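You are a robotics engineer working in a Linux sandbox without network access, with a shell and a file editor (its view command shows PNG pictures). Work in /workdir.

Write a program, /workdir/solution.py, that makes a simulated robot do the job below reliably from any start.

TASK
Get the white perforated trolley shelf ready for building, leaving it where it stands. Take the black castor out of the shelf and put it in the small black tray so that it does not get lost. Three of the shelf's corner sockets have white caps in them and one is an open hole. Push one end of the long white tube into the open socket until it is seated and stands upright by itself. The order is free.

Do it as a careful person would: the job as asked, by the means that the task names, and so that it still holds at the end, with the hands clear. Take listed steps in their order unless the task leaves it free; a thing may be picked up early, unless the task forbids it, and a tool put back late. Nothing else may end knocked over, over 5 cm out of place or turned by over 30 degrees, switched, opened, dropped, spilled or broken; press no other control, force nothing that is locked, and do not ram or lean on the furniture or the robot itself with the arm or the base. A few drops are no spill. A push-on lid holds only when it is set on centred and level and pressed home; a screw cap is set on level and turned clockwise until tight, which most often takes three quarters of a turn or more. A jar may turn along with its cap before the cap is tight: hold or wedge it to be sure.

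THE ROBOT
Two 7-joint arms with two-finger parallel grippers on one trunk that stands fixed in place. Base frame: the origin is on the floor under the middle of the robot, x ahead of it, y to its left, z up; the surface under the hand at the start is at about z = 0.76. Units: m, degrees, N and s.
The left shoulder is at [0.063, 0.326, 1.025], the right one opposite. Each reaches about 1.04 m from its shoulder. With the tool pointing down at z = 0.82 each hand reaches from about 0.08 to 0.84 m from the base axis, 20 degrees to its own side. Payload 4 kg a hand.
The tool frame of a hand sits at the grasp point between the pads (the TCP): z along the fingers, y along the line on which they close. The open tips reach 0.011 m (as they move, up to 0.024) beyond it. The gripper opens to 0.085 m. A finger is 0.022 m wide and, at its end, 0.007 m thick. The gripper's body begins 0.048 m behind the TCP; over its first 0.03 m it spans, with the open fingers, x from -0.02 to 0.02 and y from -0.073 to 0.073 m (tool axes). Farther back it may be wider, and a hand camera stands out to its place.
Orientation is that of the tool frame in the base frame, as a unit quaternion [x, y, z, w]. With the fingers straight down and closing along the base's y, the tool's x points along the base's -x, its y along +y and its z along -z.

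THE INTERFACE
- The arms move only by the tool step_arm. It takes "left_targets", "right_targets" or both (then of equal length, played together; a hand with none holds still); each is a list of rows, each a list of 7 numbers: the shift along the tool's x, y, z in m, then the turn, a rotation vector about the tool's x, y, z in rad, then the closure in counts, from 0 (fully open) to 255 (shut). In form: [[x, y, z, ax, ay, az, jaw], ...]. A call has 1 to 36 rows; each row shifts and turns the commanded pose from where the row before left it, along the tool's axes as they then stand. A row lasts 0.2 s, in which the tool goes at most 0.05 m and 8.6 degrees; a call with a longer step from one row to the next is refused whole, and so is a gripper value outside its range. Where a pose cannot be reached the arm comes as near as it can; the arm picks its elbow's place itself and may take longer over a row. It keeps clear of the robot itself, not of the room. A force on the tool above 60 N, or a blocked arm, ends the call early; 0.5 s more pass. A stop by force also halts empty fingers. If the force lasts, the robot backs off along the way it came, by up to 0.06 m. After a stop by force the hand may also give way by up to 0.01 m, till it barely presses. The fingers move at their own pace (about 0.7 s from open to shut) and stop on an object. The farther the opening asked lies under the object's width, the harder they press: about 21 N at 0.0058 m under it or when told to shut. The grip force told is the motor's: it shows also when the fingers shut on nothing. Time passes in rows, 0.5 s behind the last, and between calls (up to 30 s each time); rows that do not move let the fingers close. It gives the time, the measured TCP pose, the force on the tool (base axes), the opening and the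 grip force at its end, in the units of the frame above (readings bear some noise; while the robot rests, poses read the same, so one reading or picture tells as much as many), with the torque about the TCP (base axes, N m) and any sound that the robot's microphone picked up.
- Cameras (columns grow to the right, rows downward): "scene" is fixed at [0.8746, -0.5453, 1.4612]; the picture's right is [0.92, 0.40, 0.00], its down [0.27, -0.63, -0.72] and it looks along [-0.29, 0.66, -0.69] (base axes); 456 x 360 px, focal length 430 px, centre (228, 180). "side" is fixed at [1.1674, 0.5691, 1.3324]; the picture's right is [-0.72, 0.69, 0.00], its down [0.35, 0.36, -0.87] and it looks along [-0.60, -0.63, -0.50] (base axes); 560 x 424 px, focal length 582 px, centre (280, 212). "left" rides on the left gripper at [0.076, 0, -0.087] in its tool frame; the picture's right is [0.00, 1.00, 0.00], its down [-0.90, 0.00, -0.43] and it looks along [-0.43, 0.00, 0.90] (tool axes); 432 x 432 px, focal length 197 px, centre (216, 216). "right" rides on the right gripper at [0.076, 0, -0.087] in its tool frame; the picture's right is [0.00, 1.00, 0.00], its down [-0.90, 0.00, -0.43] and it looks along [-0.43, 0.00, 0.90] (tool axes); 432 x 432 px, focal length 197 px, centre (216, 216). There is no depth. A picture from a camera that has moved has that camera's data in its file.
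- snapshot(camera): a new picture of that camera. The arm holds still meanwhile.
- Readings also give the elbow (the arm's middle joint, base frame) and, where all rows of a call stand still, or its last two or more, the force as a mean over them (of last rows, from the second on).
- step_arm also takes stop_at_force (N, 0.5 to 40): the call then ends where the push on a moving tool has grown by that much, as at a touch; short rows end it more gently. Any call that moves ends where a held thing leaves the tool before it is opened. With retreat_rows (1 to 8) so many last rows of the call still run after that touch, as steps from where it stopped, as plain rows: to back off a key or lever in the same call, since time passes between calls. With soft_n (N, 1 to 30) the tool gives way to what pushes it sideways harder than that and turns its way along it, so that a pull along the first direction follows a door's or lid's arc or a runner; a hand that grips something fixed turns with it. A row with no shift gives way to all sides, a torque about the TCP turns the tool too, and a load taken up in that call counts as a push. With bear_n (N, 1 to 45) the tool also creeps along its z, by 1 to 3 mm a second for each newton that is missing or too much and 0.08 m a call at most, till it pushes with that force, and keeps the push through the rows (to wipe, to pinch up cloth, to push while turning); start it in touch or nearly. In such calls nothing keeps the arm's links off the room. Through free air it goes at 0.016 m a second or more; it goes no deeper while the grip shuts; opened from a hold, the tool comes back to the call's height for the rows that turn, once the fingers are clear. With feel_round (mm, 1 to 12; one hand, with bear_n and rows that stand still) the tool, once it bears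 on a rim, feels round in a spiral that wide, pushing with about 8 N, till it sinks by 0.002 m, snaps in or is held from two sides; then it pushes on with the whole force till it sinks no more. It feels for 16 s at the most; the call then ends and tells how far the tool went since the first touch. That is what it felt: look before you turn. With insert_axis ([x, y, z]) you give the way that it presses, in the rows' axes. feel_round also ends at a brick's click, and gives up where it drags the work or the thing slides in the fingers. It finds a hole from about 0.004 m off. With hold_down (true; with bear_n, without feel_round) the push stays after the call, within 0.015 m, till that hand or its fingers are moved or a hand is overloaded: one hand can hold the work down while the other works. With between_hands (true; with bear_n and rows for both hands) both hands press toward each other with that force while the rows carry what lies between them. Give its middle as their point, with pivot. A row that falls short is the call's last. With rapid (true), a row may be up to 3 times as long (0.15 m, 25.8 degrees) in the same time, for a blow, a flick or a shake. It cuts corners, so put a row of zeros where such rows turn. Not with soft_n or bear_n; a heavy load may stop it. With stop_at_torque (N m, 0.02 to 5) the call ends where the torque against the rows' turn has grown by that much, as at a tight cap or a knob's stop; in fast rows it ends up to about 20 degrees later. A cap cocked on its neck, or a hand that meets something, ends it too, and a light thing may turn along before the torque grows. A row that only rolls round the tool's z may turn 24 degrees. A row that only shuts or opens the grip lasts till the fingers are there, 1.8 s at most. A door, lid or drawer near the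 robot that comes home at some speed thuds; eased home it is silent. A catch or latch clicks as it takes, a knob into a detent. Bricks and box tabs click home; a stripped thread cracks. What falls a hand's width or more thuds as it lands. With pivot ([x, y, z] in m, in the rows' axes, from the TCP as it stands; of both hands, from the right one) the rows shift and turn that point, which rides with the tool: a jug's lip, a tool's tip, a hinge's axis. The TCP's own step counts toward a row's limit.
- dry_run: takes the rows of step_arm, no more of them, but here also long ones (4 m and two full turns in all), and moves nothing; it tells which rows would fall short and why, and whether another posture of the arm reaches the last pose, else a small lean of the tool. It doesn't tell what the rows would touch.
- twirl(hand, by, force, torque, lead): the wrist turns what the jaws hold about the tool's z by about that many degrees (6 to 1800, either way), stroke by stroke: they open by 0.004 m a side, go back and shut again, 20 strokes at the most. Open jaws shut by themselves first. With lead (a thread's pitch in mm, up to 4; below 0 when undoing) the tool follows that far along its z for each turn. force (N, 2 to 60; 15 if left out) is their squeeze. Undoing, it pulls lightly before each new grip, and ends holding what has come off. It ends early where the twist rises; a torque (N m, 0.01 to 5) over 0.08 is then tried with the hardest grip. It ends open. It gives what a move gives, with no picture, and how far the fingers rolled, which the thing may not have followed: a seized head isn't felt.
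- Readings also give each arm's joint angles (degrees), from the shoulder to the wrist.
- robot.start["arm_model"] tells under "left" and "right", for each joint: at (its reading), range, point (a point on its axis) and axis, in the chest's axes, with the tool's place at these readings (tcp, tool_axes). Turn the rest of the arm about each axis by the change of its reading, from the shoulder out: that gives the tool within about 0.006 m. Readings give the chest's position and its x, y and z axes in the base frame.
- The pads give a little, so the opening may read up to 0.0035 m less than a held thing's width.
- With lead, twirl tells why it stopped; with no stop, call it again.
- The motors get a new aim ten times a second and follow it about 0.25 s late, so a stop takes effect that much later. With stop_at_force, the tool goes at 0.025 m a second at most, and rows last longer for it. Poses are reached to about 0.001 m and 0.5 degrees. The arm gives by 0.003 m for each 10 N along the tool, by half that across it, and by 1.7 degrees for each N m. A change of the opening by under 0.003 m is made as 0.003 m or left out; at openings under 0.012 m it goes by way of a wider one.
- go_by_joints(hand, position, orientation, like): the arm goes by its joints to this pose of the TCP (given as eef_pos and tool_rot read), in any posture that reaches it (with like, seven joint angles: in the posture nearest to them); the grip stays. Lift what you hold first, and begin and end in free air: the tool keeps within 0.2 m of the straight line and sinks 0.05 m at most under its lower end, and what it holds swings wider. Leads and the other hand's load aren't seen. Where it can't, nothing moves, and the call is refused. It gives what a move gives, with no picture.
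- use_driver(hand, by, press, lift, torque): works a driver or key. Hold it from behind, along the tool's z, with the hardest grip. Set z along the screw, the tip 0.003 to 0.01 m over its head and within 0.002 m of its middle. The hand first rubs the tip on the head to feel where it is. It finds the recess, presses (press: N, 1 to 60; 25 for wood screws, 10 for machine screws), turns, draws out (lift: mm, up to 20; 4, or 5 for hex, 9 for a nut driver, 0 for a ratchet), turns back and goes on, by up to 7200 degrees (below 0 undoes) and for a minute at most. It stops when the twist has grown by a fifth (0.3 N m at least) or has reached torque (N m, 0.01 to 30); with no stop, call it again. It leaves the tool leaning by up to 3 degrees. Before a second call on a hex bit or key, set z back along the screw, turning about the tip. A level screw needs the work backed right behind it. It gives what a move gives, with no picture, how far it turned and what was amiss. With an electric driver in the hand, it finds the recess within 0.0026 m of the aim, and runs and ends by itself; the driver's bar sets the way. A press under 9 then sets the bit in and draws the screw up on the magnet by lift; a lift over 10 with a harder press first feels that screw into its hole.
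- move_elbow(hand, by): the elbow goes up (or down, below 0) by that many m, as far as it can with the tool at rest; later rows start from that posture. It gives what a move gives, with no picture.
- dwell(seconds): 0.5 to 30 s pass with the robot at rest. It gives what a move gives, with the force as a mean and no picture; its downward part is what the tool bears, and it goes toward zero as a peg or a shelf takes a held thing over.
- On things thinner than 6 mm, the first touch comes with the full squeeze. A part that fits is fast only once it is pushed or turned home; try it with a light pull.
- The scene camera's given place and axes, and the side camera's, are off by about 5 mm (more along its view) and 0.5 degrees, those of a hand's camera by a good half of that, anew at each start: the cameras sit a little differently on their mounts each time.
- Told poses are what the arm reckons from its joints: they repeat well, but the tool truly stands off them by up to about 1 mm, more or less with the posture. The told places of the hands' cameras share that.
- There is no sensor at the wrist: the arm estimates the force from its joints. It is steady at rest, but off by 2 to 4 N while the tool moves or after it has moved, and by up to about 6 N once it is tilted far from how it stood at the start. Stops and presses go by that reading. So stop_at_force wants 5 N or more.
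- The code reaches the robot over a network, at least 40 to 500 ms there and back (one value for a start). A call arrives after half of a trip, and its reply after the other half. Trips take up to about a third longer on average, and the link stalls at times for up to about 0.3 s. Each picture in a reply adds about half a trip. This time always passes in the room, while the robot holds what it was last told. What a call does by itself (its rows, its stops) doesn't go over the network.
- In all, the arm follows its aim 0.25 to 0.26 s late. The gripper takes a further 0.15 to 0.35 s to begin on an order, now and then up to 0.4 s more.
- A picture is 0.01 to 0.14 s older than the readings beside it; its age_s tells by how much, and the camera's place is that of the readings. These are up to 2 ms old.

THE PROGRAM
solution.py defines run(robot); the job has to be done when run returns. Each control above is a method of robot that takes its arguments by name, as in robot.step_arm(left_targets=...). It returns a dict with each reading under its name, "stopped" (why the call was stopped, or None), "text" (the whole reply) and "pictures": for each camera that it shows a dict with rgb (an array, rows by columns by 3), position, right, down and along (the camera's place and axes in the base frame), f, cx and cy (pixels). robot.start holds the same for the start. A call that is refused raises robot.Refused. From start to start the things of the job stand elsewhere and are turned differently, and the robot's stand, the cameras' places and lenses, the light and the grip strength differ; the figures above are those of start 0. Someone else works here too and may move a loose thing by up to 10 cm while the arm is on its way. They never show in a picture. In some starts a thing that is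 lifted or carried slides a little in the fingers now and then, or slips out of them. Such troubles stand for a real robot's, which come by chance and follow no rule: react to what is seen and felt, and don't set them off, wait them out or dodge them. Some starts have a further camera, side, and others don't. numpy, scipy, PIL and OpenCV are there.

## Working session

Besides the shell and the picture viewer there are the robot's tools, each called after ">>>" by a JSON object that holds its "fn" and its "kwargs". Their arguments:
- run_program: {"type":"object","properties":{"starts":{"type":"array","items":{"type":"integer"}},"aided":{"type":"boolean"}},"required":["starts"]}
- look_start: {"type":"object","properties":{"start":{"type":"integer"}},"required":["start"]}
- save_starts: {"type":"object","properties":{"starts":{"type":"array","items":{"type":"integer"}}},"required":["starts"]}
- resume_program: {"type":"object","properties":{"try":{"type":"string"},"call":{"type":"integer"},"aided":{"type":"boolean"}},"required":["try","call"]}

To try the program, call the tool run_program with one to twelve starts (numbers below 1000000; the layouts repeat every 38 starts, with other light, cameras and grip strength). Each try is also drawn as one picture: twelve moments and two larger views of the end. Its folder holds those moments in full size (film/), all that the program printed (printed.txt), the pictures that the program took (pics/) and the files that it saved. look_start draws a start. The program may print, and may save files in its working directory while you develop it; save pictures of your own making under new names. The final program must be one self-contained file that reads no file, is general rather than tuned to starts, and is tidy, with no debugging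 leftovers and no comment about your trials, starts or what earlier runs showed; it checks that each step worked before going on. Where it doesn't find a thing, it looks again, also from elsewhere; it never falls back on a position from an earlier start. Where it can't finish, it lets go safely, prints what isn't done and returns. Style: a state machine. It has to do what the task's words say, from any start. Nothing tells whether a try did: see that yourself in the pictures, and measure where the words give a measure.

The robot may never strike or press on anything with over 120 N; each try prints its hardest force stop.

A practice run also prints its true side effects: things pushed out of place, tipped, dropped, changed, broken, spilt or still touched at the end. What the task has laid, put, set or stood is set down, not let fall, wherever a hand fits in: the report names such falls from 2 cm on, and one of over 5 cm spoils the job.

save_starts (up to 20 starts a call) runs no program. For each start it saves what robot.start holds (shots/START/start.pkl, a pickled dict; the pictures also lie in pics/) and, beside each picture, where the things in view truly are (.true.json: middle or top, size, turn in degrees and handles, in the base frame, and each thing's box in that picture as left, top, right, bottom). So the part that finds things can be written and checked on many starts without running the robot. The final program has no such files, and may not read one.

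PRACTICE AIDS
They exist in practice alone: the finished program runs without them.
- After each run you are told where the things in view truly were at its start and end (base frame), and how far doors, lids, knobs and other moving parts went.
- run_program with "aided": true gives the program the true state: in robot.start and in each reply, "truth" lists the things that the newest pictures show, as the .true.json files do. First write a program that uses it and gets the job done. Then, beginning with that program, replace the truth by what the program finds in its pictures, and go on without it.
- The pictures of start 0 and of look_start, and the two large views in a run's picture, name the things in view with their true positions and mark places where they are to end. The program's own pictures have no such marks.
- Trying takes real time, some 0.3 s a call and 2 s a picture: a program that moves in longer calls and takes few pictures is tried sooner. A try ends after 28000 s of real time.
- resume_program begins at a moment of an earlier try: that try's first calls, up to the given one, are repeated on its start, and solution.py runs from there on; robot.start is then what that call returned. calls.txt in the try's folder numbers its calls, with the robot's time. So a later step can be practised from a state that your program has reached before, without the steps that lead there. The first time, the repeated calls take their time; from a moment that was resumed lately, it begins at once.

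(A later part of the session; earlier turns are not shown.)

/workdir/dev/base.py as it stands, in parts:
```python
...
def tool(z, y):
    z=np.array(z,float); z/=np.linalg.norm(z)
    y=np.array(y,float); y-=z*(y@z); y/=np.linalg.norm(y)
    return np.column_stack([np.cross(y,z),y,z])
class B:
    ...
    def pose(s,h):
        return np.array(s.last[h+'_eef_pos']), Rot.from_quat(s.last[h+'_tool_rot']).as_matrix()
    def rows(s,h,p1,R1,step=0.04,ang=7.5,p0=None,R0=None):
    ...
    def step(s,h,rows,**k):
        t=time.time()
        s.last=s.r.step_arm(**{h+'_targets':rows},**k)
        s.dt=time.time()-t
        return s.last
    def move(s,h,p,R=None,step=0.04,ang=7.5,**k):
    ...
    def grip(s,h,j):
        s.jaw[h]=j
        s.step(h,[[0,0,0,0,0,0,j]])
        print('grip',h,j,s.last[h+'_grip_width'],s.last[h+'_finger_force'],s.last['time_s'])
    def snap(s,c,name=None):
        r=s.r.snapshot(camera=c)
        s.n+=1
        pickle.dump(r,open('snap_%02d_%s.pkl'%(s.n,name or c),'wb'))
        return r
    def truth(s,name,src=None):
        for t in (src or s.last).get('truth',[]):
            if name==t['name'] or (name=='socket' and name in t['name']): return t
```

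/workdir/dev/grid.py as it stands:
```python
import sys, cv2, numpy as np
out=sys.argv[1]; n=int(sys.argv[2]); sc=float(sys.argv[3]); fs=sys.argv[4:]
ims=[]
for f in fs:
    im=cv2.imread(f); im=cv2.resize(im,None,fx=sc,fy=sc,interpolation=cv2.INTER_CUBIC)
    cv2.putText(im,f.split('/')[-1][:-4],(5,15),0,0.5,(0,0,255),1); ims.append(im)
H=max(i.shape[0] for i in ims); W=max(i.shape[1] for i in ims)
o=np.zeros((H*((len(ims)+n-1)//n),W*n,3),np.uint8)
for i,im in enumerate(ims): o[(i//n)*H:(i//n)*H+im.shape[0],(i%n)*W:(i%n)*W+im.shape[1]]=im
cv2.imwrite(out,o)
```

```bash
cd /workdir; cat >> dev/base.py <<'E'
    def gbj(s,h,p,R,like=None):
        t=time.time()
        k={} if like is None else {'like':[float(x) for x in like]}
        try:
            s.last=s.r.go_by_joints(hand=h,position=[float(x) for x in p],orientation=Rot.from_matrix(R).as_quat().tolist(),**k)
        except s.r.Refused as e:
            print('gbj refused',e); return False
        q,Q=s.pose(h); L=s.last
        print('gbj',h,p,'err',(q-p)*1000,'ang %.2f'%np.degrees(Rot.from_matrix(R.T@Q).magnitude()),'stop',L['stopped'],'q',L[h+'_joint angles'],'t',L['time_s'],'%.1f'%(time.time()-t))
        return True
    def show(s,h,lab=''):
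        L=s.last
        std=('time_s','left_','right_','chest','left ','right ')
        print(lab,'p',L[h+'_eef_pos'],'F',L[h+'_wrist_force'],'T',L[h+'_ft_torque'],'w',L[h+'_grip_width'],L[h+'_finger_force'],'t',L['time_s'],'stop',L['stopped'],[l for l in L['text'].split('\n') if not l.startswith(std)])
    def tr(s,*names,cam='scene'):
        r=s.r.snapshot(camera=cam)
        for n in names:
            t=s.truth(n,r)
            print('   truth',n,t and {k:v for k,v in t.items() if k not in('box','name','size')})
def dirn(az,down):
    az,down=np.radians([az,down]); return np.array([np.cos(az)*np.cos(down),np.sin(az)*np.cos(down),-np.sin(down)])
def aim(az,down,cam_up=False):
    a=np.radians(az); y=np.array([-np.sin(a),np.cos(a),0])
    return tool(dirn(az,down),-y if cam_up else y)
CAM=np.array([0.076,0,-0.087])
def look(target,az,down,dist,cam_up=True,off=-15):
    """tool pose whose camera sees target from that direction, off degrees from the picture's middle"""
    pitch=down+(-25.5-off if cam_up else 25.5+off)
    R=aim(az,pitch,cam_up)
    return np.array(target)-dist*dirn(az,down)-R@CAM, R
E
cat dev/base.py > solution.py; cat >> solution.py <<'E'
def run(robot):
    b=B(robot)
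    sock=np.array(b.truth('socket')['top']); T=b.truth('plastic tube'); tc=np.array(T['centre'])
    print(T)
    yaw=T['yaw']-90
    phi=25
    e=dirn(yaw,0)
    R=aim(yaw,90-phi,True)
    L=0.085
    g=tc+e*(0.1225-L)          # point of the tube's axis between the pads
    # pad point in tool frame: 
    pp=np.array([0.002,0,0.018])
    p=g-R@pp
    b.gbj('left',p+[0,0,0.12],R,like=[0,40,-30,80,10,60,-30])
    b.snap('left')
    b.grip('left',150)
    b.move('left',p+[0,0,0.015],R); b.move('left',p+[0,0,0.012],R)
    b.snap('left')
    b.step('left',[[0]*6+[150]]*2); b.show('left','rest')
    b.step('left',b.rows('left',p-[0,0,0.01],R,step=0.001),stop_at_force=6); b.show('left','touch')
    b.step('left',[[0]*6+[150]]*2); b.show('left','rest')
    print('planned',p)
    q=b.pose('left')[0]
    b.move('left',q+[0,0,0.003],R); b.show('left')
    b.grip('left',255); b.show('left'); b.tr('plastic tube')
    P,Q=b.pose('left'); 
    pp=Q.T@(g-P); ee=Q.T@e; print('in hand',pp,ee)
    tip=pp+ee*L
    b.snap('left')
    b.move('left',P+[0,0,0.10],R); b.tr('plastic tube')
    R2=aim(-60,phi)
    hov=sock+[0,0,0.035]
    b.move('left',hov+[0.02,0.06,0.02]-R2@tip,R2); b.tr('plastic tube')
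    b.move('left',hov-R2@tip,R2); b.move('left',hov-R2@tip,R2); b.tr('plastic tube'); b.show('left')
    print(b.last['left_elbow'])
    b.snap('left')
    for az in (30,75):
        p,R=look(sock+[0,0,0.03],az,40,0.18)
        b.gbj('right',p,R,like=[0,40,-30,80,10,60,-30]); b.snap('right')
    b.snap('side')
E
```

```text
(no output)
```

>>> {"fn": "run_program", "kwargs": {"starts": [0], "aided": true}}

```text
start 0: the program ran to its end; ended at 43 s after 26 calls; force stops 0; side effects: tube is still touched; picture: runs/004_start0/film.png
truly, at the start (base frame, m): castor middle [0.67, -0.104, 0.77], turned -90.0 degrees; make-up tray middle [0.888, -0.084, 0.772], turned -1.0 degrees; plastic tube middle [0.67, 0.17, 0.766], turned 89.0 degrees; single tray near right corner socket top [0.591, 0.07, 0.778], turned -90.0 degrees; end cap middle [0.591, -0.21, 0.786], turned -90.0 degrees; first castor wheel middle [0.67, -0.076, 0.779], turned to -94.9 degrees (shut 0.0, open 360.0); first castor swivel middle [0.67, -0.082, 0.777], turned to 0.0 degrees (shut 0.0, open 360.0); shelf tray middle [0.67, -0.07, 0.777], turned -90.0 degrees; end cap middle [0.749, 0.07, 0.786], turned -90.0 degrees; end cap middle [0.749, -0.21, 0.786], turned -90.0 degrees
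truly, at the end (base frame, m): castor middle [0.67, -0.104, 0.77], turned -90.0 degrees; make-up tray middle [0.888, -0.084, 0.772], turned -1.0 degrees; plastic tube middle [0.589, 0.069, 0.933], turned -60.0 degrees; single tray near right corner socket top [0.591, 0.07, 0.778], turned -90.0 degrees; first castor wheel middle [0.67, -0.076, 0.779], turned to -94.9 degrees (shut 0.0, open 360.0); shelf tray middle [0.67, -0.07, 0.777], turned -90.0 degrees; first castor swivel middle [0.67, -0.082, 0.777], turned to 0.0 degrees (shut 0.0, open 360.0); end cap middle [0.591, -0.21, 0.786], turned -90.0 degrees; end cap middle [0.749, 0.07, 0.786], turned -90.0 degrees; end cap middle [0.749, -0.21, 0.786], turned -90.0 degrees; lipstick cap middle [0.938, -0.244, 0.806], turned 174.0 degrees; lipstick cap middle [0.937, -0.269, 0.816], turned 172.0 degrees
truly, parts that move: first castor wheel turns from 0 (shut) to 360 (open) degrees: -94.9 at the start, -94.9 to -94.9 on the way, -94.9 at the end; first castor swivel turns from 0 (shut) to 360 (open) degrees: 0 at the start, 0 to 0 on the way, 0 at the end
 -0.07, -0.15] w 0.0356 0.1 t 16.8 stop None []
touch p [0.6979, 0.17, 0.7858] F [-1.7, 1.0, 0.5] T [-0.32, -0.18, -0.03] w 0.0356 0.0 t 19.4 stop stopped in row 9 (left hand): the force on the tool changed by as much as was asked; the commanded pose now lies on the row's line, as far along as the tool got ["stopped in row 9 (left hand): the force on the tool changed by as much as was asked; the commanded pose now lies on the row's line, as far along as the tool got"]
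rest p [0.6981, 0.17, 0.7858] F [-1.5, 1.1, 0.2] T [-0.34, -0.18, -0.04] w 0.0356 0.1 t 20.6 stop None []
planned [0.6981 0.1695 0.7815]
move left [0.6981 0.17   0.7888] err [-0.3 -0.3  0.3] ang 0.54 stop None F [-1.2, 0.7, 0.0] w 0.0356 q [14.4, 49.4, -5.2, 88.0, 31.9, 21.5, -43.9] t 21.6 [] 0.3
 p [0.6978, 0.1697, 0.7891] F [-1.2, 0.7, 0.0] T [-0.12, -0.22, -0.08] w 0.0356 0.1 t 21.6 stop None []
grip left 255 0.012 21.2 23.2
 p [0.6979, 0.1696, 0.789] F [-1.3, 0.7, 0.0] T [-0.13, -0.23, -0.1] w 0.012 21.2 t 23.2 stop None []
   truth plastic tube {'centre': [0.67, 0.17, 0.766], 'yaw': 85.0, 'tilt': 90, 'foot_top_z': [0.76, 0.772]}
in hand [-0.0011  0.0003  0.0249] [0.9058 0.0066 0.4236]
move left [0.6979 0.1696 0.889 ] err [-0.4  0.4  0.4] ang 0.20 stop None F [-1.5, 1.3, -0.3] w 0.012 q [10.0, 41.0, -12.3, 83.7, 27.1, 34.6, -36.1] t 25.5 [] 0.8
   truth plastic tube {'centre': [0.67, 0.171, 0.866], 'yaw': 105.0, 'tilt': 90, 'foot_top_z': [0.86, 0.872]}
move left [0.5987 0.1496 0.9276] err [-0.1003 -0.2806 -0.1673] ang 0.28 stop None F [-0.6, -1.9, 1.1] w 0.012 q [-49.2, 66.3, -68.7, 113.9, -58.3, 4.1, -45.4] t 30.6 [] 2.5
   truth plastic tube {'centre': [0.609, 0.129, 0.954], 'yaw': -60.0, 'tilt': 180, 'foot_top_z': [0.832, 1.077]}
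move left [0.5787 0.0896 0.9076] err [0.5997 0.0194 0.0327] ang 0.37 stop None F [1.1, -0.8, 0.7] w 0.012 q [-44.2, 79.2, -79.5, 118.4, -48.6, -16.0, -50.0] t 32.3 [] 0.7
move left [0.5787 0.0896 0.9076] err [-0.5003 -0.8806 -0.6673] ang 0.31 stop None F [0.3, 0.5, 1.1] w 0.012 q [-44.1, 79.1, -79.2, 118.3, -49.0, -15.5, -50.1] t 33.3 [] 0.5
   truth plastic tube {'centre': [0.589, 0.069, 0.934], 'yaw': -60.0, 'tilt': 180, 'foot_top_z': [0.812, 1.057]}
 p [0.5782, 0.0887, 0.9069] F [0.3, 0.5, 1.1] T [0.13, 0.15, -0.27] w 0.012 20.4 t 33.3 stop None []
[0.348, 0.6241, 1.111]
gbj refused it found no way there; nothing moved
gbj right [ 0.5652 -0.0262  0.8147] err [0.1761 0.5978 0.1861] ang 0.09 stop None q [-32.8, 82.6, -68.0, 106.2, 64.7, 7.1, 25.6] t 41.9 3.7
```

```bash
cd /workdir; head -8 runs/004_start0/printed.txt | cut -c1-300; python3 dev/grid.py dev/g.png 3 1.3 $(ls runs/004_start0/pics/*.png | grep -v 000_ | grep -v scene)
```

```text
{'name': 'plastic tube', 'centre': [0.67, 0.17, 0.766], 'size': [0.012, 0.012, 0.245], 'yaw': 89.0, 'tilt': 90, 'foot_top_z': [0.76, 0.772]}
gbj left [0.6981 0.1695 0.9015] err [ 0.124  -0.1099  0.2317] ang 0.15 stop None q [8.7, 40.4, -14.5, 82.7, 28.0, 36.6, -36.4] t 10.4 3.6
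grip left 150 0.0356 0.1 12.7
move left [0.6981 0.1695 0.7965] err [0.324  0.0901 0.3317] ang 0.15 stop None F [-1.3, -0.4, 0.9] w 0.0356 q [13.1, 48.7, -6.9, 87.8, 31.7, 22.4, -42.6] t 14.1 [] 0.5
move left [0.6981 0.1695 0.7935] err [-0.376   0.1901 -0.4683] ang 0.15 stop None F [0.4, -0.4, -2.4] w 0.0356 q [13.3, 49.0, -6.5, 87.9, 31.8, 21.9, -42.9] t 15.1 [] 0.4
rest p [0.6977, 0.1698, 0.7929] F [0.4, -0.4, -2.4] T [0.05, -0.07, -0.15] w 0.0356 0.1 t 16.8 stop None []
touch p [0.6979, 0.17, 0.7858] F [-1.7, 1.0, 0.5] T [-0.32, -0.18, -0.03] w 0.0356 0.0 t 19.4 stop stopped in row 9 (left hand): the force on the tool changed by as much as was asked; the commanded pose now lies on the row's line, as far along as the tool got ["stopped in row 9 (left hand): the forc
rest p [0.6981, 0.17, 0.7858] F [-1.5, 1.1, 0.2] T [-0.34, -0.18, -0.04] w 0.0356 0.1 t 20.6 stop None []
```

View /workdir/dev/g.png

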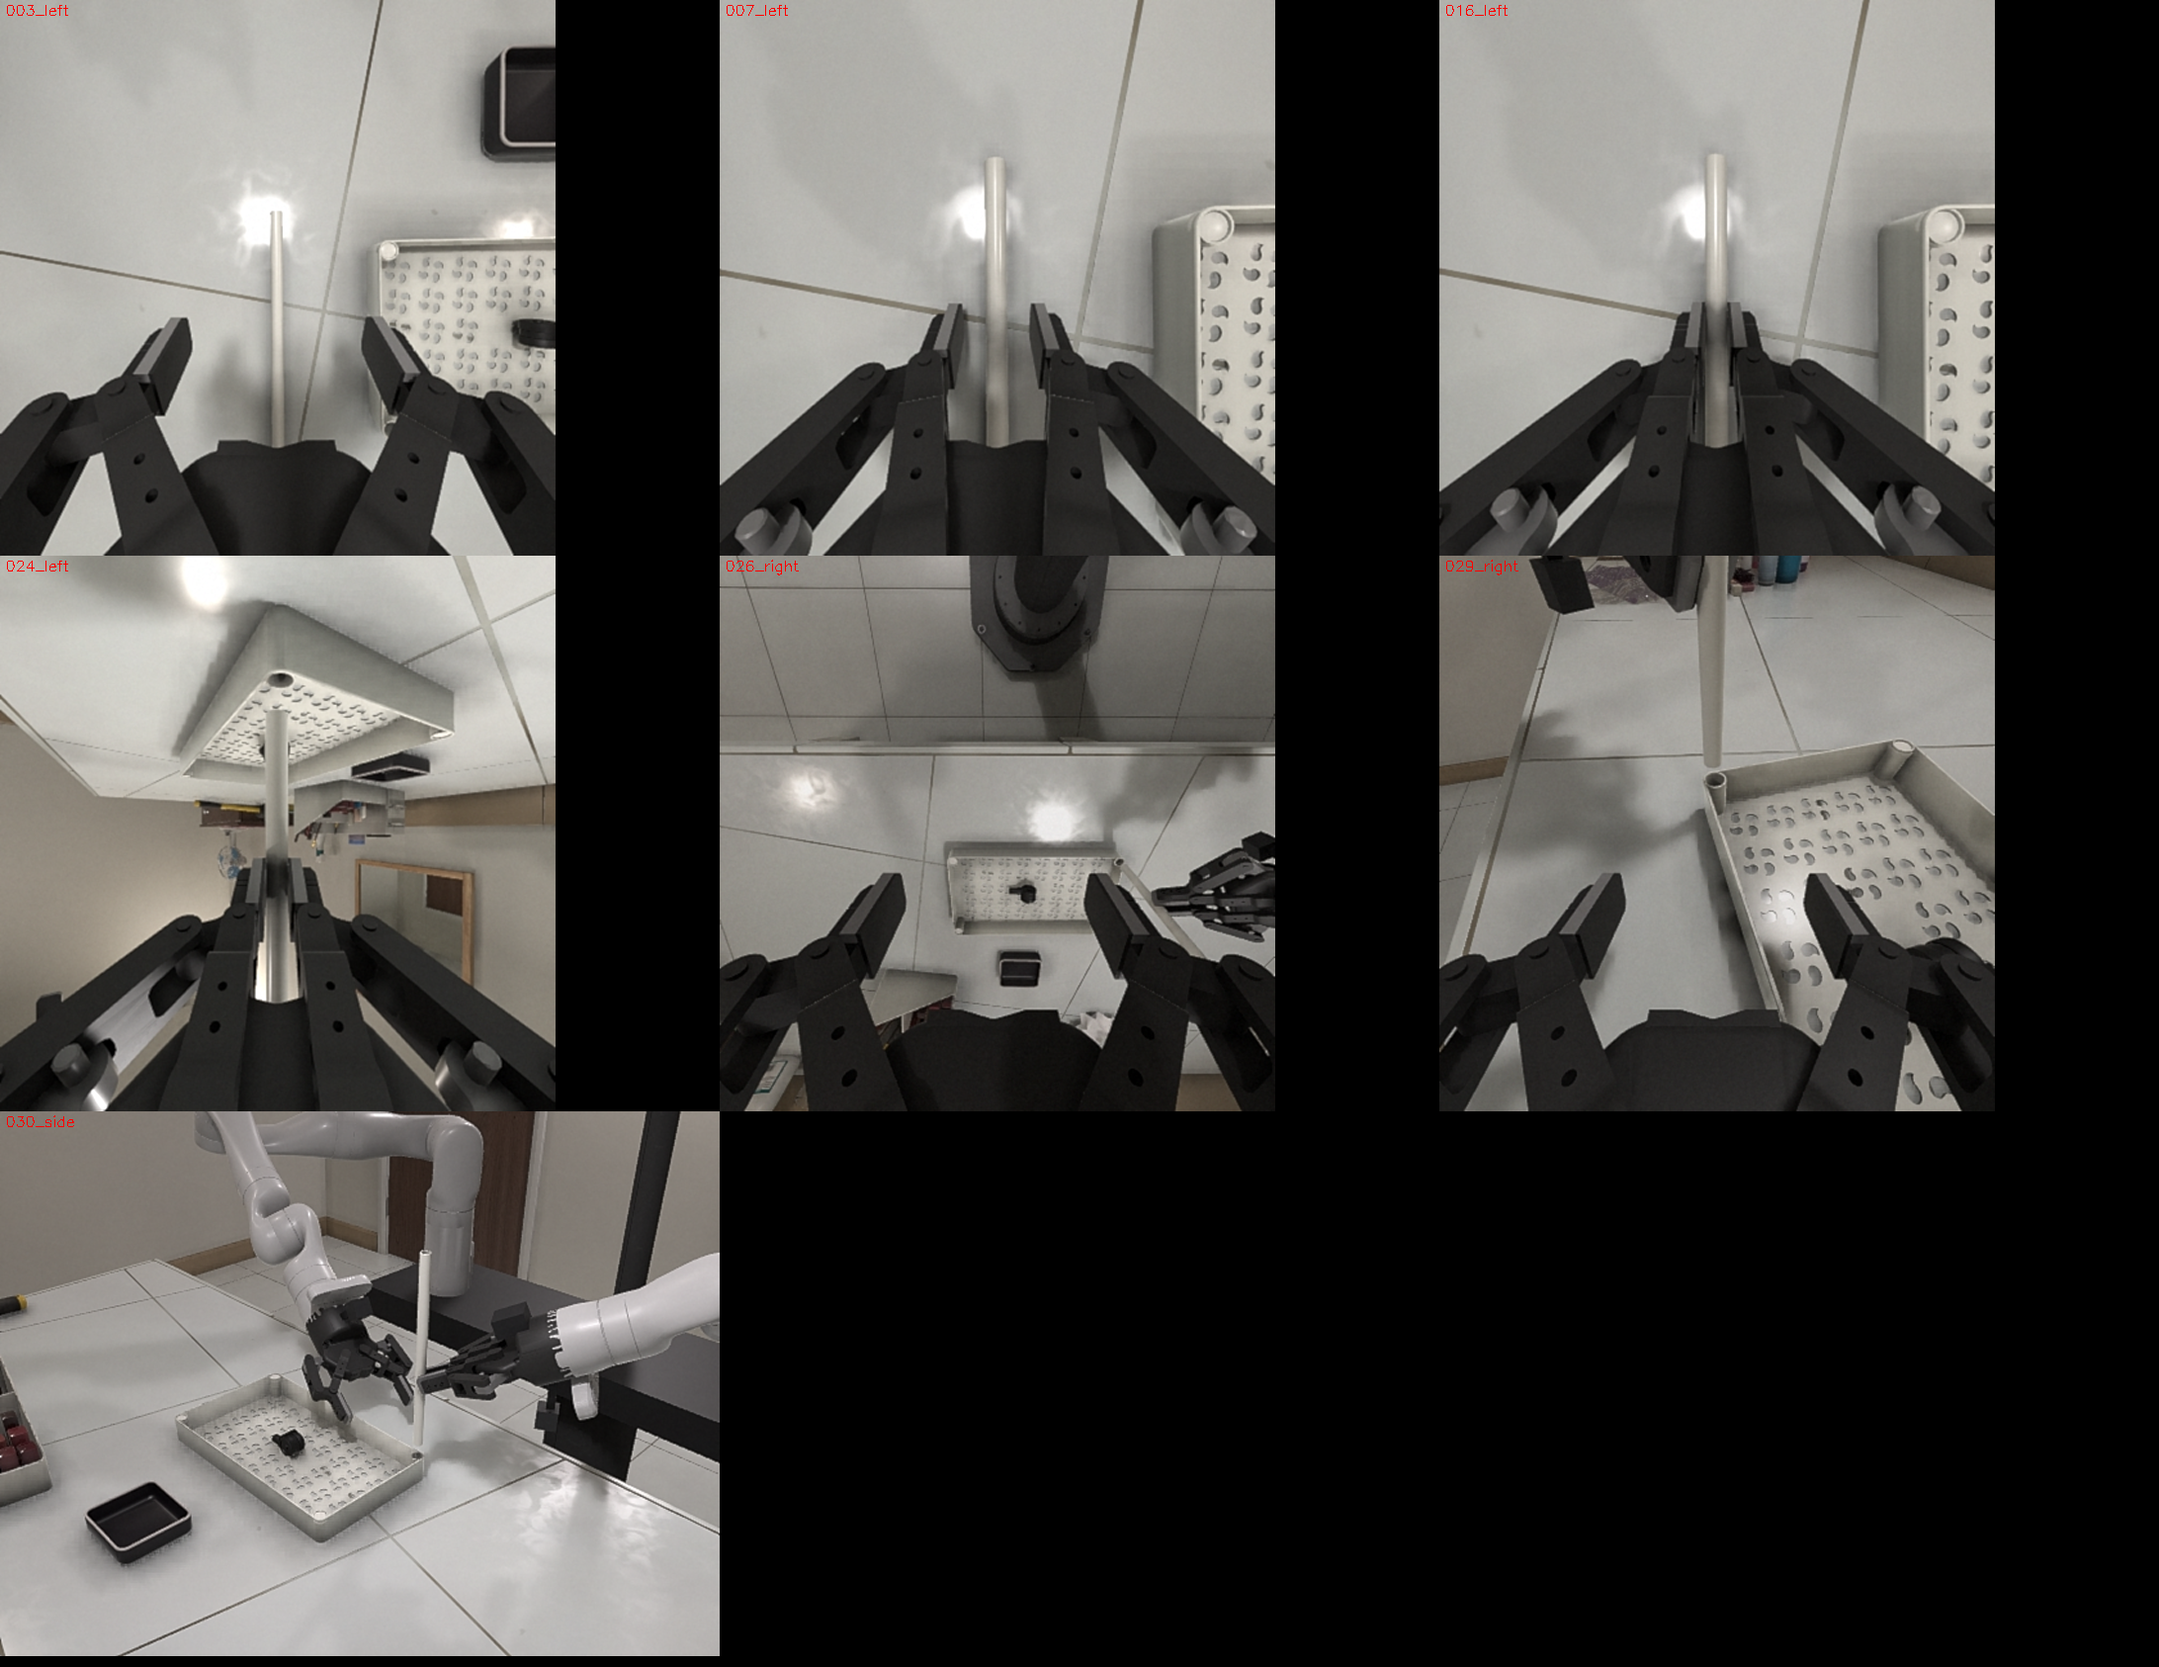

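```bash
cd /workdir; tail -9 runs/004_start0/calls.txt; cat dev/base.py > solution.py; cat >> solution.py <<'E'
def run(robot):
    b=B(robot); b.jaw['left']=255
    b.step('left',[[0]*6+[255]]*2); b.show('left')
    P,Q=b.pose('left')
    b.move('left',P+[0.0015,0.001,-0.012],Q); b.tr('plastic tube')
    for i in range(16):
        P,Q=b.pose('left')
        b.step('left',[[*map(float,Q.T@[0,0,-0.001]),0,0,0,255]]*2+[[0]*6+[255]]*2); b.show('left')
        if i%4==3: b.tr('plastic tube','socket')
        if b.last['left_wrist_force'][2]>30: break
    b.snap('right'); b.snap('left')
    b.grip('left',150); b.show('left'); b.tr('plastic tube','socket')
    P,Q=b.pose('left')
    b.move('left',P-Q[:,2]*0.06,Q); b.tr('plastic tube','socket')
    b.snap('right'); b.snap('left')
    robot.dwell(seconds=5); b.tr('plastic tube','socket')
E
```

```text
17 30.9 s snapshot
18 32.3 s step_arm
19 33.3 s step_arm
20 33.6 s snapshot
21 34.1 s snapshot
22 34.9 s snapshot
23 41.9 s go_by_joints
24 42.2 s snapshot
25 42.6 s snapshot
```

>>> {"fn": "resume_program", "kwargs": {"try": "runs/004_start0", "call": 24, "aided": true}}

```text
start 0: the program ran to its end; ended at 85 s after 33 calls; force stops 0; side effects: none; picture: runs/005_start0/film.png
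truly, at the start (base frame, m): castor middle [0.67, -0.104, 0.77], turned -90.0 degrees; make-up tray middle [0.888, -0.084, 0.772], turned -1.0 degrees; plastic tube middle [0.67, 0.17, 0.766], turned 89.0 degrees; single tray near right corner socket top [0.591, 0.07, 0.778], turned -90.0 degrees; end cap middle [0.591, -0.21, 0.786], turned -90.0 degrees; first castor wheel middle [0.67, -0.076, 0.779], turned to -94.9 degrees (shut 0.0, open 360.0); first castor swivel middle [0.67, -0.082, 0.777], turned to 0.0 degrees (shut 0.0, open 360.0); shelf tray middle [0.67, -0.07, 0.777], turned -90.0 degrees; end cap middle [0.749, 0.07, 0.786], turned -90.0 degrees; end cap middle [0.749, -0.21, 0.786], turned -90.0 degrees
truly, at the end (base frame, m): 
truly, parts that move: first castor wheel turns from 0 (shut) to 360 (open) degrees: -94.9 at the start, -94.9 to -94.9 on the way, -94.9 at the end; first castor swivel turns from 0 (shut) to 360 (open) degrees: 0 at the start, 0 to 0 on the way, 0 at the end
0.012 21.0 t 49.3 stop None []
 p [0.58, 0.0897, 0.8869] F [-1.6, -1.3, 0.6] T [0.09, -0.04, 0.1] w 0.012 20.7 t 51.0 stop None []
   truth plastic tube {'centre': [0.59, 0.069, 0.913], 'yaw': -60.0, 'tilt': 180, 'foot_top_z': [0.79, 1.035]}
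   truth socket {'top': [0.59, 0.07, 0.778], 'yaw': -90.0}
 p [0.5798, 0.0897, 0.8854] F [-0.2, -0.2, -0.3] T [-0.02, -0.01, -0.25] w 0.012 21.2 t 53.0 stop None []
 p [0.5798, 0.0899, 0.8834] F [1.1, 0.8, -0.1] T [-0.06, 0.16, -0.43] w 0.012 20.9 t 54.7 stop None []
 p [0.5799, 0.0896, 0.8811] F [0.7, -0.6, 0.8] T [0.28, 0.06, -0.33] w 0.012 21.1 t 56.3 stop None []
 p [0.5798, 0.0899, 0.8789] F [-0.3, -1.1, 0.5] T [0.14, 0.0, -0.24] w 0.012 21.0 t 57.9 stop None []
   truth plastic tube {'centre': [0.59, 0.069, 0.905], 'yaw': -60.0, 'tilt': 180, 'foot_top_z': [0.782, 1.027]}
   truth socket {'top': [0.59, 0.07, 0.778], 'yaw': -90.0}
 p [0.5794, 0.0902, 0.8777] F [-1.3, 0.1, 2.0] T [-0.02, -0.11, -0.21] w 0.012 20.9 t 60.0 stop None []
 p [0.5792, 0.0904, 0.8769] F [-0.6, 1.2, 3.8] T [-0.07, -0.15, -0.37] w 0.012 21.1 t 61.6 stop None []
 p [0.5793, 0.0904, 0.876] F [-0.2, -0.3, 5.7] T [0.12, -0.16, -0.28] w 0.012 20.5 t 63.2 stop None []
 p [0.5795, 0.0901, 0.875] F [-0.2, 0.1, 8.6] T [0.16, -0.11, -0.23] w 0.012 20.5 t 64.9 stop None []
   truth plastic tube {'centre': [0.59, 0.07, 0.901], 'yaw': -60.0, 'tilt': 180, 'foot_top_z': [0.779, 1.024]}
   truth socket {'top': [0.59, 0.07, 0.778], 'yaw': -90.0}
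 p [0.5794, 0.09, 0.8741] F [-0.5, 0.1, 10.2] T [0.12, -0.17, -0.21] w 0.012 20.6 t 66.9 stop None []
 p [0.5794, 0.09, 0.8739] F [-0.7, 0.5, 13.3] T [0.05, -0.23, -0.22] w 0.012 20.4 t 68.5 stop None []
 p [0.5794, 0.09, 0.8738] F [-0.8, 1.0, 16.5] T [-0.03, -0.27, -0.21] w 0.012 20.1 t 70.2 stop None []
 p [0.5794, 0.0899, 0.8725] F [0.0, 0.1, 17.9] T [0.01, -0.07, -0.37] w 0.012 21.0 t 71.8 stop None []
   truth plastic tube {'centre': [0.59, 0.07, 0.901], 'yaw': -60.0, 'tilt': 180, 'foot_top_z': [0.778, 1.023]}
   truth socket {'top': [0.59, 0.07, 0.778], 'yaw': -90.0}
grip left 150 0.0352 0.1 75.2
 p [0.5793, 0.0898, 0.8725] F [0.1, -0.2, 1.7] T [0.49, 0.17, -0.37] w 0.0352 0.1 t 75.2 stop None []
   truth plastic tube None
   truth socket None
move left [0.5518 0.1374 0.8965] err [-0.0554  0.2936 -7.7776] ang 1.17 stop None F [0.6, -0.3, -0.1] w 0.0352 q [-52.6, 80.5, -76.4, 123.0, -45.8, -11.7, -48.4] t 76.8 [] 0.5
   truth plastic tube None
   truth socket None
   truth plastic tube None
   truth socket None
```

```bash
cd /workdir; head -8 runs/005_start0/printed.txt | cut -c1-200; ls runs/005_start0/pics | tail -12;  python3 dev/grid.py dev/g.png 3 1 $(ls runs/005_start0/pics/*.png | tail -4) runs/005_start0/film/11*
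```

```text
 p [0.5786, 0.089, 0.9069] F [-0.5, -0.7, 0.8] T [0.13, 0.06, -0.24] w 0.012 20.8 t 43.0 stop None []
move left [0.5801 0.09   0.8949] err [-0.3 -0.3 -0.2] ang 0.14 stop None F [0.7, -0.4, 0.3] w 0.012 q [-44.1, 81.1, -78.6, 118.1, -47.5, -15.9, -49.6] t 44.1 [] 0.6
   truth plastic tube {'centre': [0.59, 0.069, 0.921], 'yaw': -60.0, 'tilt': 180, 'foot_top_z': [0.798, 1.043]}
 p [0.5799, 0.0896, 0.8934] F [-0.5, -1.2, 0.4] T [0.12, -0.17, -0.2] w 0.012 20.6 t 46.1 stop None []
 p [0.5799, 0.0897, 0.8909] F [-1.1, 0.6, 0.6] T [0.06, -0.06, -0.19] w 0.012 20.6 t 47.7 stop None []
 p [0.5798, 0.0897, 0.8889] F [0.4, -0.3, 1.3] T [0.06, 0.08, -0.25] w 0.012 21.0 t 49.3 stop None []
 p [0.58, 0.0897, 0.8869] F [-1.6, -1.3, 0.6] T [0.09, -0.04, 0.1] w 0.012 20.7 t 51.0 stop None []
   truth plastic tube {'centre': [0.59, 0.069, 0.913], 'yaw': -60.0, 'tilt': 180, 'foot_top_z': [0.79, 1.035]}
059_left.json
059_left.png
061_scene.json
061_scene.png
063_scene.json
063_scene.png
064_right.json
064_right.png
065_left.json
065_left.png
068_scene.json
068_scene.png
```

View /workdir/dev/g.png

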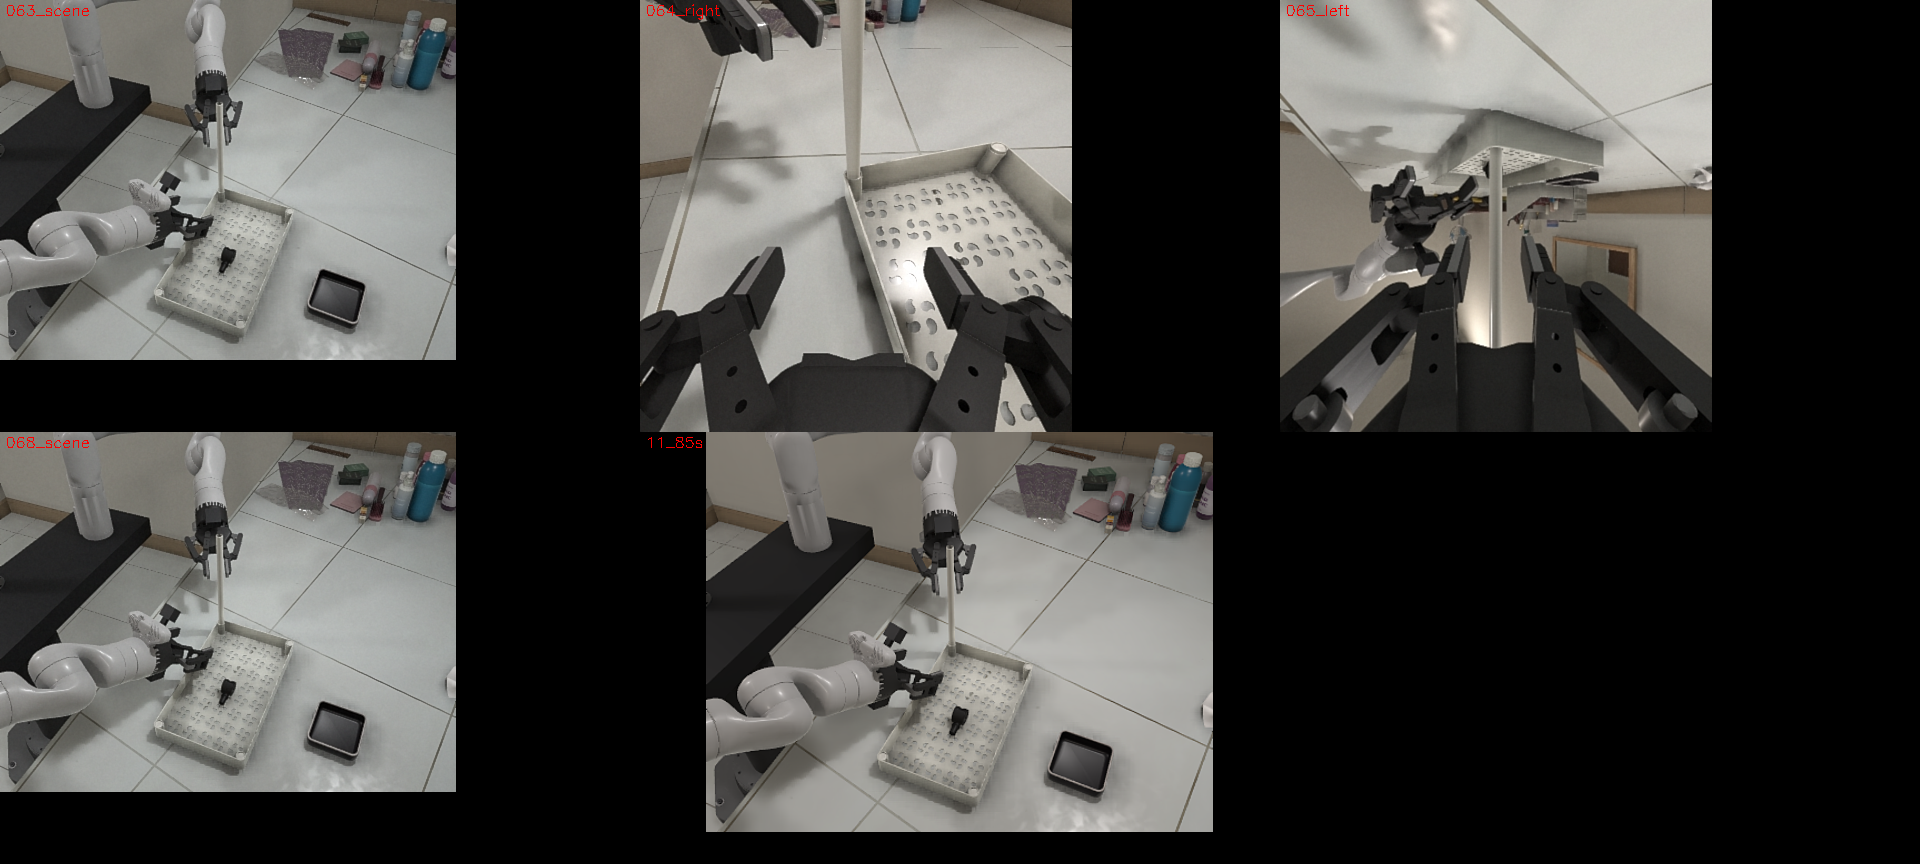

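```bash
cd /workdir; cat dev/base.py > solution.py; cat >> solution.py <<'E'
def run(robot):
    b=B(robot); b.jaw['left']=255
    b.step('left',[[0]*6+[255]]*2); b.show('left')
    P,Q=b.pose('left')
    C=np.array([0.5795,0.090,0.8935])
    for off in ([0,0],[1,0],[-1,0],[0,1],[0,-1],[2,0],[-2,0],[0,2],[0,-2],[3,0],[-3,0]):
        g=C+np.r_[off,0]/1000
        for i in range(2): b.step('left',b.rows('left',g,Q)+[[0]*6+[255]])
        p0=b.pose('left')[0]
        b.step('left',[[*map(float,Q.T@[0,0,-0.001]),0,0,0,255]]*11,stop_at_force=6)
        L=b.last; p1=b.pose('left')[0]
        print(off,(p0-C)*1000,(p1-C)*1000,L['left_wrist_force'],(L['stopped'] or '')[:20])
        b.step('left',b.rows('left',np.r_[p1[:2],C[2]],Q,step=0.004))
    b.tr('plastic tube','socket')
    for off in ([3,0],[-2,2.5],):
        g=C+np.r_[off,0]/1000
        for i in range(2): b.step('left',b.rows('left',g,Q)+[[0]*6+[255]])
        b.step('left',[[0]*6+[255]]*4,bear_n=8,feel_round=4,insert_axis=list(map(float,Q.T@[0,0,-1])))
        b.show('left','feel'); p1=b.pose('left')[0]; print((p1-C)*1000)
        b.tr('plastic tube','socket')
        b.step('left',b.rows('left',np.r_[p1[:2],C[2]],Q,step=0.004)); b.show('left')
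        b.tr('plastic tube','socket')
E
```

```text
(no output)
```

>>> {"fn": "resume_program", "kwargs": {"try": "runs/004_start0", "call": 24, "aided": true}}

```text
start 0: the program ran to its end; ended at 163 s after 58 calls; force stops 0; side effects: tube is still touched; picture: runs/006_start0/film.png
truly, at the start (base frame, m): castor middle [0.67, -0.104, 0.77], turned -90.0 degrees; make-up tray middle [0.888, -0.084, 0.772], turned -1.0 degrees; plastic tube middle [0.67, 0.17, 0.766], turned 89.0 degrees; single tray near right corner socket top [0.591, 0.07, 0.778], turned -90.0 degrees; end cap middle [0.591, -0.21, 0.786], turned -90.0 degrees; first castor wheel middle [0.67, -0.076, 0.779], turned to -94.9 degrees (shut 0.0, open 360.0); first castor swivel middle [0.67, -0.082, 0.777], turned to 0.0 degrees (shut 0.0, open 360.0); shelf tray middle [0.67, -0.07, 0.777], turned -90.0 degrees; end cap middle [0.749, 0.07, 0.786], turned -90.0 degrees; end cap middle [0.749, -0.21, 0.786], turned -90.0 degrees
truly, at the end (base frame, m): castor middle [0.664, -0.101, 0.779], turned 135.0 degrees; make-up tray middle [0.888, -0.084, 0.772], turned -1.0 degrees; plastic tube middle [0.589, 0.07, 0.921], turned -60.0 degrees; single tray near right corner socket top [0.586, 0.077, 0.798], turned -91.0 degrees; shelf tray middle [0.664, -0.064, 0.787], turned -91.0 degrees; first castor wheel middle [0.665, -0.074, 0.788], turned to -93.4 degrees (shut 0.0, open 360.0); first castor swivel middle [0.665, -0.08, 0.786], turned to 1.2 degrees (shut 0.0, open 360.0); end cap middle [0.583, -0.203, 0.791], turned -84.0 degrees; end cap middle [0.745, 0.075, 0.801], turned -84.0 degrees; end cap middle [0.742, -0.205, 0.786], turned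 -97.0 degrees; lipstick cap middle [0.938, -0.244, 0.806], turned 174.0 degrees; lipstick cap middle [0.937, -0.269, 0.816], turned 172.0 degrees
truly, parts that move: first castor wheel turns from 0 (shut) to 360 (open) degrees: -94.9 at the start, -95.6 to -93.4 on the way, -93.4 at the end; first castor swivel turns from 0 (shut) to 360 (open) degrees: 0 at the start, 0 to 1.2 on the way, 1.2 at the end
 p [0.5785, 0.0888, 0.907] F [-0.5, -0.7, 0.8] T [0.13, 0.06, -0.24] w 0.012 21.3 t 43.0 stop None []
[0, 0] [0.4 0.  0.2] [  0.3   0.  -10.7] [0.2, 0.5, 0.1] 
[1, 0] [ 0.9 -0.4 -0.5] [  1.   -0.2 -11.1] [-0.2, -0.2, 1.3] 
[-1, 0] [-0.8  0.6  0. ] [ -1.7   0.1 -10.9] [-0.9, -1.3, 1.2] 
[0, 1] [-0.1  0.9 -0.4] [ -0.5   0.5 -10. ] [-0.5, -1.5, 0.5] 
[0, -1] [-0.2 -0.5  0.1] [ -0.3  -0.6 -10.8] [-0.2, -0.8, 0.2] 
[2, 0] [ 1.4  0.3 -0.5] [  1.5   0.4 -11.2] [1.3, -2.6, 2.1] 
[-2, 0] [-2.7 -0.2 -0.5] [-2.4 -0.3 -3.1] [0.6, -1.3, 1.8] stopped in row 7 (le
[0, 2] [-0.3  2.  -0.2] [-0.1  1.9 -3.3] [-1.0, 1.2, 1.5] stopped in row 8 (le
[0, -2] [-0.8 -1.4  0.6] [ -0.5  -1.3 -10.3] [0.8, -2.0, 2.2] 
[3, 0] [ 2.9 -0.3  0.5] [ 2.6 -0.5 -3.5] [0.6, 0.5, 0.5] stopped in row 8 (le
[-3, 0] [-3.5 -0.7 -0.3] [-3.5 -0.7 -3.3] [-0.4, 0.4, 2.1] stopped in row 8 (le
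   truth plastic tube {'centre': [0.587, 0.069, 0.919], 'yaw': -60.0, 'tilt': 179, 'foot_top_z': [0.797, 1.042]}
   truth socket {'top': [0.59, 0.069, 0.778], 'yaw': -90.0}
feel p [0.581, 0.0931, 0.8718] F [-0.2, -2.6, 9.0] T [-0.13, -0.13, -0.2] w 0.012 20.8 t 135.8 stop None ['the left tool went since the first touch: [-0.0009, 0.0033, -0.0043]']
[  1.5   3.1 -21.7]
   truth plastic tube {'centre': [0.591, 0.075, 0.901], 'yaw': -60.0, 'tilt': 176, 'foot_top_z': [0.778, 1.024]}
   truth socket {'top': [0.592, 0.066, 0.779], 'yaw': -90.0}
 p [0.5811, 0.0949, 0.8892] F [-0.6, -1.0, -0.5] T [0.09, -0.04, -0.01] w 0.012 21.4 t 138.2 stop None []
   truth plastic tube {'centre': [0.593, 0.073, 0.918], 'yaw': -60.0, 'tilt': 177, 'foot_top_z': [0.795, 1.04]}
   truth socket {'top': [0.589, 0.079, 0.795], 'yaw': -90.0}
feel p [0.5773, 0.092, 0.8691] F [-2.7, 0.5, 7.2] T [-0.12, -0.25, 0.02] w 0.012 21.1 t 160.0 stop None ['the left tool went since the first touch: [0.0001, 0.0001, -0.0025]']
[ -2.2   2.  -24.4]
   truth plastic tube {'centre': [0.587, 0.071, 0.901], 'yaw': -62.0, 'tilt': 180, 'foot_top_z': [0.778, 1.023]}
   truth socket {'top': [0.587, 0.071, 0.778], 'yaw': -91.0}
 p [0.5779, 0.0926, 0.8898] F [-0.5, 0.1, -1.0] T [-0.15, -0.09, -0.38] w 0.012 21.1 t 162.6 stop None []
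   truth plastic tube {'centre': [0.589, 0.07, 0.921], 'yaw': -60.0, 'tilt': 177, 'foot_top_z': [0.798, 1.043]}
   truth socket {'top': [0.586, 0.077, 0.798], 'yaw': -91.0}
```

```bash
cd /workdir; cat dev/base.py > solution.py; cat >> solution.py <<'E'
def longrows(p0,R0,poses,jaw):
    out=[]
    for p,R in poses:
        out.append([*map(float,R0.T@(p-p0)),*map(float,Rot.from_matrix(R0.T@R).as_rotvec()),jaw]); p0,R0=p,R
    return out
def run(robot):
    b=B(robot)
    W=np.array(b.truth('first castor wheel')['centre']); T=np.array(b.truth('make-up tray')['centre'])
    for h,s in (('left',1),('right',-1)):
        R=aim(-s*15,62,True)
        b.gbj(h,np.array([0.55,s*0.2,1.14])-R@CAM,R,like=[0,20,-20,100,10,40,-30])
    b.snap('left'); b.snap('right')
    for h,az in (('right',90),('left',-90)):
      for dn in (35,45,60,90):
        R=aim(az,dn,True); g=W-R[:,2]*0.012
        R2=aim(15 if h=='right' else -15,dn,True); g2=T+[0.01,0,0.007]-R2[:,2]*0.012
        t=time.time()
        r=robot.dry_run(**{h+'_targets':longrows(*b.pose(h),[(g+[0,0,0.1],R),(g,R),(g+[0,0,0.06],R),(g2+[0,0,0.06],R2),(g2,R2)],0)})
        print(h,dn,'%.1f'%(time.time()-t),{k:v for k,v in r.items() if k not in ('truth','pictures','text')})
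    print(r['text'])
    h='right'; dn=45
    R=aim(90,dn,True); g=W-R[:,2]*0.012
    R2=aim(15,dn,True); g2=T+[0.01,0,0.007]-R2[:,2]*0.012
    b.jaw[h]=80
    b.move(h,g+[0,-0.03,0.08],R); b.snap(h)
    b.move(h,g,R); b.snap(h)
    b.grip(h,255); b.tr('castor','first castor wheel')
    b.move(h,g+[0,0,0.06],R); b.snap(h); b.tr('castor','first castor wheel')
    b.move(h,g2+[-0.05,-0.015,0.06],R2); b.snap(h); b.tr('castor','first castor wheel')
    b.move(h,g2+[0,0,0.04],R2); b.snap(h)
    b.move(h,g2+[0,0,0.008],R2); 
    b.step(h,b.rows(h,g2-[0,0,0.01],R2,step=0.001),stop_at_force=5); b.show(h); b.tr('castor','first castor wheel','make-up tray')
    b.grip(h,140)
    b.move(h,g2+[-0.03,-0.01,0.06],R2); b.snap(h); b.tr('castor','first castor wheel','make-up tray')
E
```

```text
(no output)
```

>>> {"fn": "run_program", "kwargs": {"starts": [24], "aided": true}}

```text
start 24: the program crashed; ended at 34 s after 28 calls; force stops 0; side effects: castor wheel is still touched; picture: runs/007_start24/film.png
truly, at the start (base frame, m): castor middle [0.72, -0.104, 0.77], turned -90.0 degrees; make-up tray middle [0.941, -0.11, 0.772], turned -43.0 degrees; plastic tube middle [0.72, 0.17, 0.766], turned 89.0 degrees; single tray near right corner socket top [0.641, 0.07, 0.778], turned -90.0 degrees; end cap middle [0.641, -0.21, 0.786], turned -90.0 degrees; end cap middle [0.799, 0.07, 0.786], turned -90.0 degrees; first castor swivel middle [0.72, -0.082, 0.777], turned to 0.0 degrees (shut 0.0, open 360.0); first castor wheel middle [0.72, -0.076, 0.779], turned to -94.9 degrees (shut 0.0, open 360.0)
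truly, at the end (base frame, m): castor middle [0.954, -0.11, 0.774], turned 15.0 degrees; make-up tray middle [0.941, -0.11, 0.772], turned -43.0 degrees; plastic tube middle [0.72, 0.17, 0.766], turned 89.0 degrees; single tray near right corner socket top [0.641, 0.07, 0.778], turned -90.0 degrees; first castor wheel middle [0.958, -0.109, 0.803], turned to -159.5 degrees (shut 0.0, open 360.0); first castor swivel middle [0.957, -0.109, 0.796], turned to 0.4 degrees (shut 0.0, open 360.0); lipstick cap middle [0.988, -0.244, 0.806], turned 174.0 degrees; lipstick cap middle [1.012, -0.247, 0.808], turned 169.0 degrees; lipstick cap middle [0.987, -0.269, 0.816], turned 172.0 degrees; blue lip balm cap middle [1.043, -0.25, 0.804], turned 172.0 degrees; lipstick cap middle [1.013, -0.273, 0.814], turned 176.0 degrees; lipstick middle [1.013, -0.273, 0.793], turned 176.0 degrees; end cap middle [0.799, -0.21, 0.786], turned -90.0 degrees; lip gloss cap with its wand middle [1.065, -0.253, 0.806], turned 172.0 degrees; lip gloss middle [1.065, -0.253, 0.793], turned 172.0 degrees; slim lipstick cap middle [0.986, -0.293, 0.828], turned 170.0 degrees
truly, parts that move: first castor swivel turns from 0 (shut) to 360 (open) degrees: 0 at the start, 0 to 0.4 on the way, 0.4 at the end; first castor wheel turns from 0 (shut) to 360 (open) degrees: -94.9 at the start, -180.8 to -94.9 on the way, -159.5 at the end
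3.4, 58.6, 78.6] t 23.8 [] 0.4
grip right 255 0.0235 28.8 25.7
   truth castor {'centre': [0.721, -0.104, 0.77], 'yaw': 178.0, 'tilt': 90, 'foot_top_z': [0.762, 0.778]}
   truth first castor wheel {'centre': [0.721, -0.076, 0.779], 'moves': 'turns', 'axis': [1.0, -0.01, -0.01], 'pivot': [0.721, -0.076, 0.779], 'now': -95.0, 'shut_open': [0.0, 360.0]}
move right [ 0.72   -0.0845  0.8475] err [-2.      0.6853  0.1147] ang 0.19 stop None F [-2.1, 1.0, -0.2] w 0.0235 q [-17.3, 78.7, -68.0, 51.7, 23.6, 61.9, 74.7] t 27.2 [] 0.9
   truth castor {'centre': [0.72, -0.075, 0.808], 'yaw': 90.0, 'tilt': 163, 'foot_top_z': [0.797, 0.819]}
   truth first castor wheel {'centre': [0.72, -0.075, 0.838], 'moves': 'turns', 'axis': [1.0, -0.01, 0.0], 'pivot': [0.72, -0.075, 0.838], 'now': -167.3, 'shut_open': [0.0, 360.0]}
move right [ 0.8928 -0.1272  0.8475] err [ 1.4962 -0.2038  0.8147] ang 0.24 stop None F [1.5, 0.7, 1.2] w 0.0235 q [10.6, 61.6, -6.1, 59.0, 11.9, 14.8, -6.6] t 30.6 [] 1.5
   truth castor {'centre': [0.904, -0.125, 0.808], 'yaw': 15.0, 'tilt': 164, 'foot_top_z': [0.797, 0.819]}
   truth first castor wheel {'centre': [0.904, -0.125, 0.837], 'moves': 'turns', 'axis': [0.25, -0.97, 0.0], 'pivot': [0.904, -0.125, 0.837], 'now': -169.3, 'shut_open': [0.0, 360.0]}
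move right [ 0.9428 -0.1122  0.8275] err [-0.5038  0.1962 -0.9853] ang 0.14 stop None F [1.2, 2.1, 1.1] w 0.0235 q [11.0, 71.5, -8.3, 40.1, 11.3, 23.9, -4.0] t 32.2 [] 0.6
move right [ 0.9428 -0.1122  0.7955] err [ 5.3962  0.9962 17.6147] ang 1.46 stop None F [1.0, 1.6, 11.7] w 0.0235 q [11.1, 73.1, -7.9, 40.2, 11.3, 20.8, -4.2] t 33.4 [] 0.6
Traceback (most recent call last):
  File "solution.py", line 109, in run
    b.step(h,b.rows(h,g2-[0,0,0.01],R2,step=0.001),stop_at_force=5); b.show(h); b.tr('castor','first castor wheel','make-up tray')
    ~~~~~~^^^^^^^^^^^^^^^^^^^^^^^^^^^^^^^^^^^^^^^^^^^^^^^^^^^^^^^^^
  File "solution.py", line 24, in step
    s.last=s.r.step_arm(**{h+'_targets':rows},**k)
           ~~~~~~~~~~~~^^^^^^^^^^^^^^^^^^^^^^^^^^^
Refused: the rows must be a list of 1 to 36 entries
```

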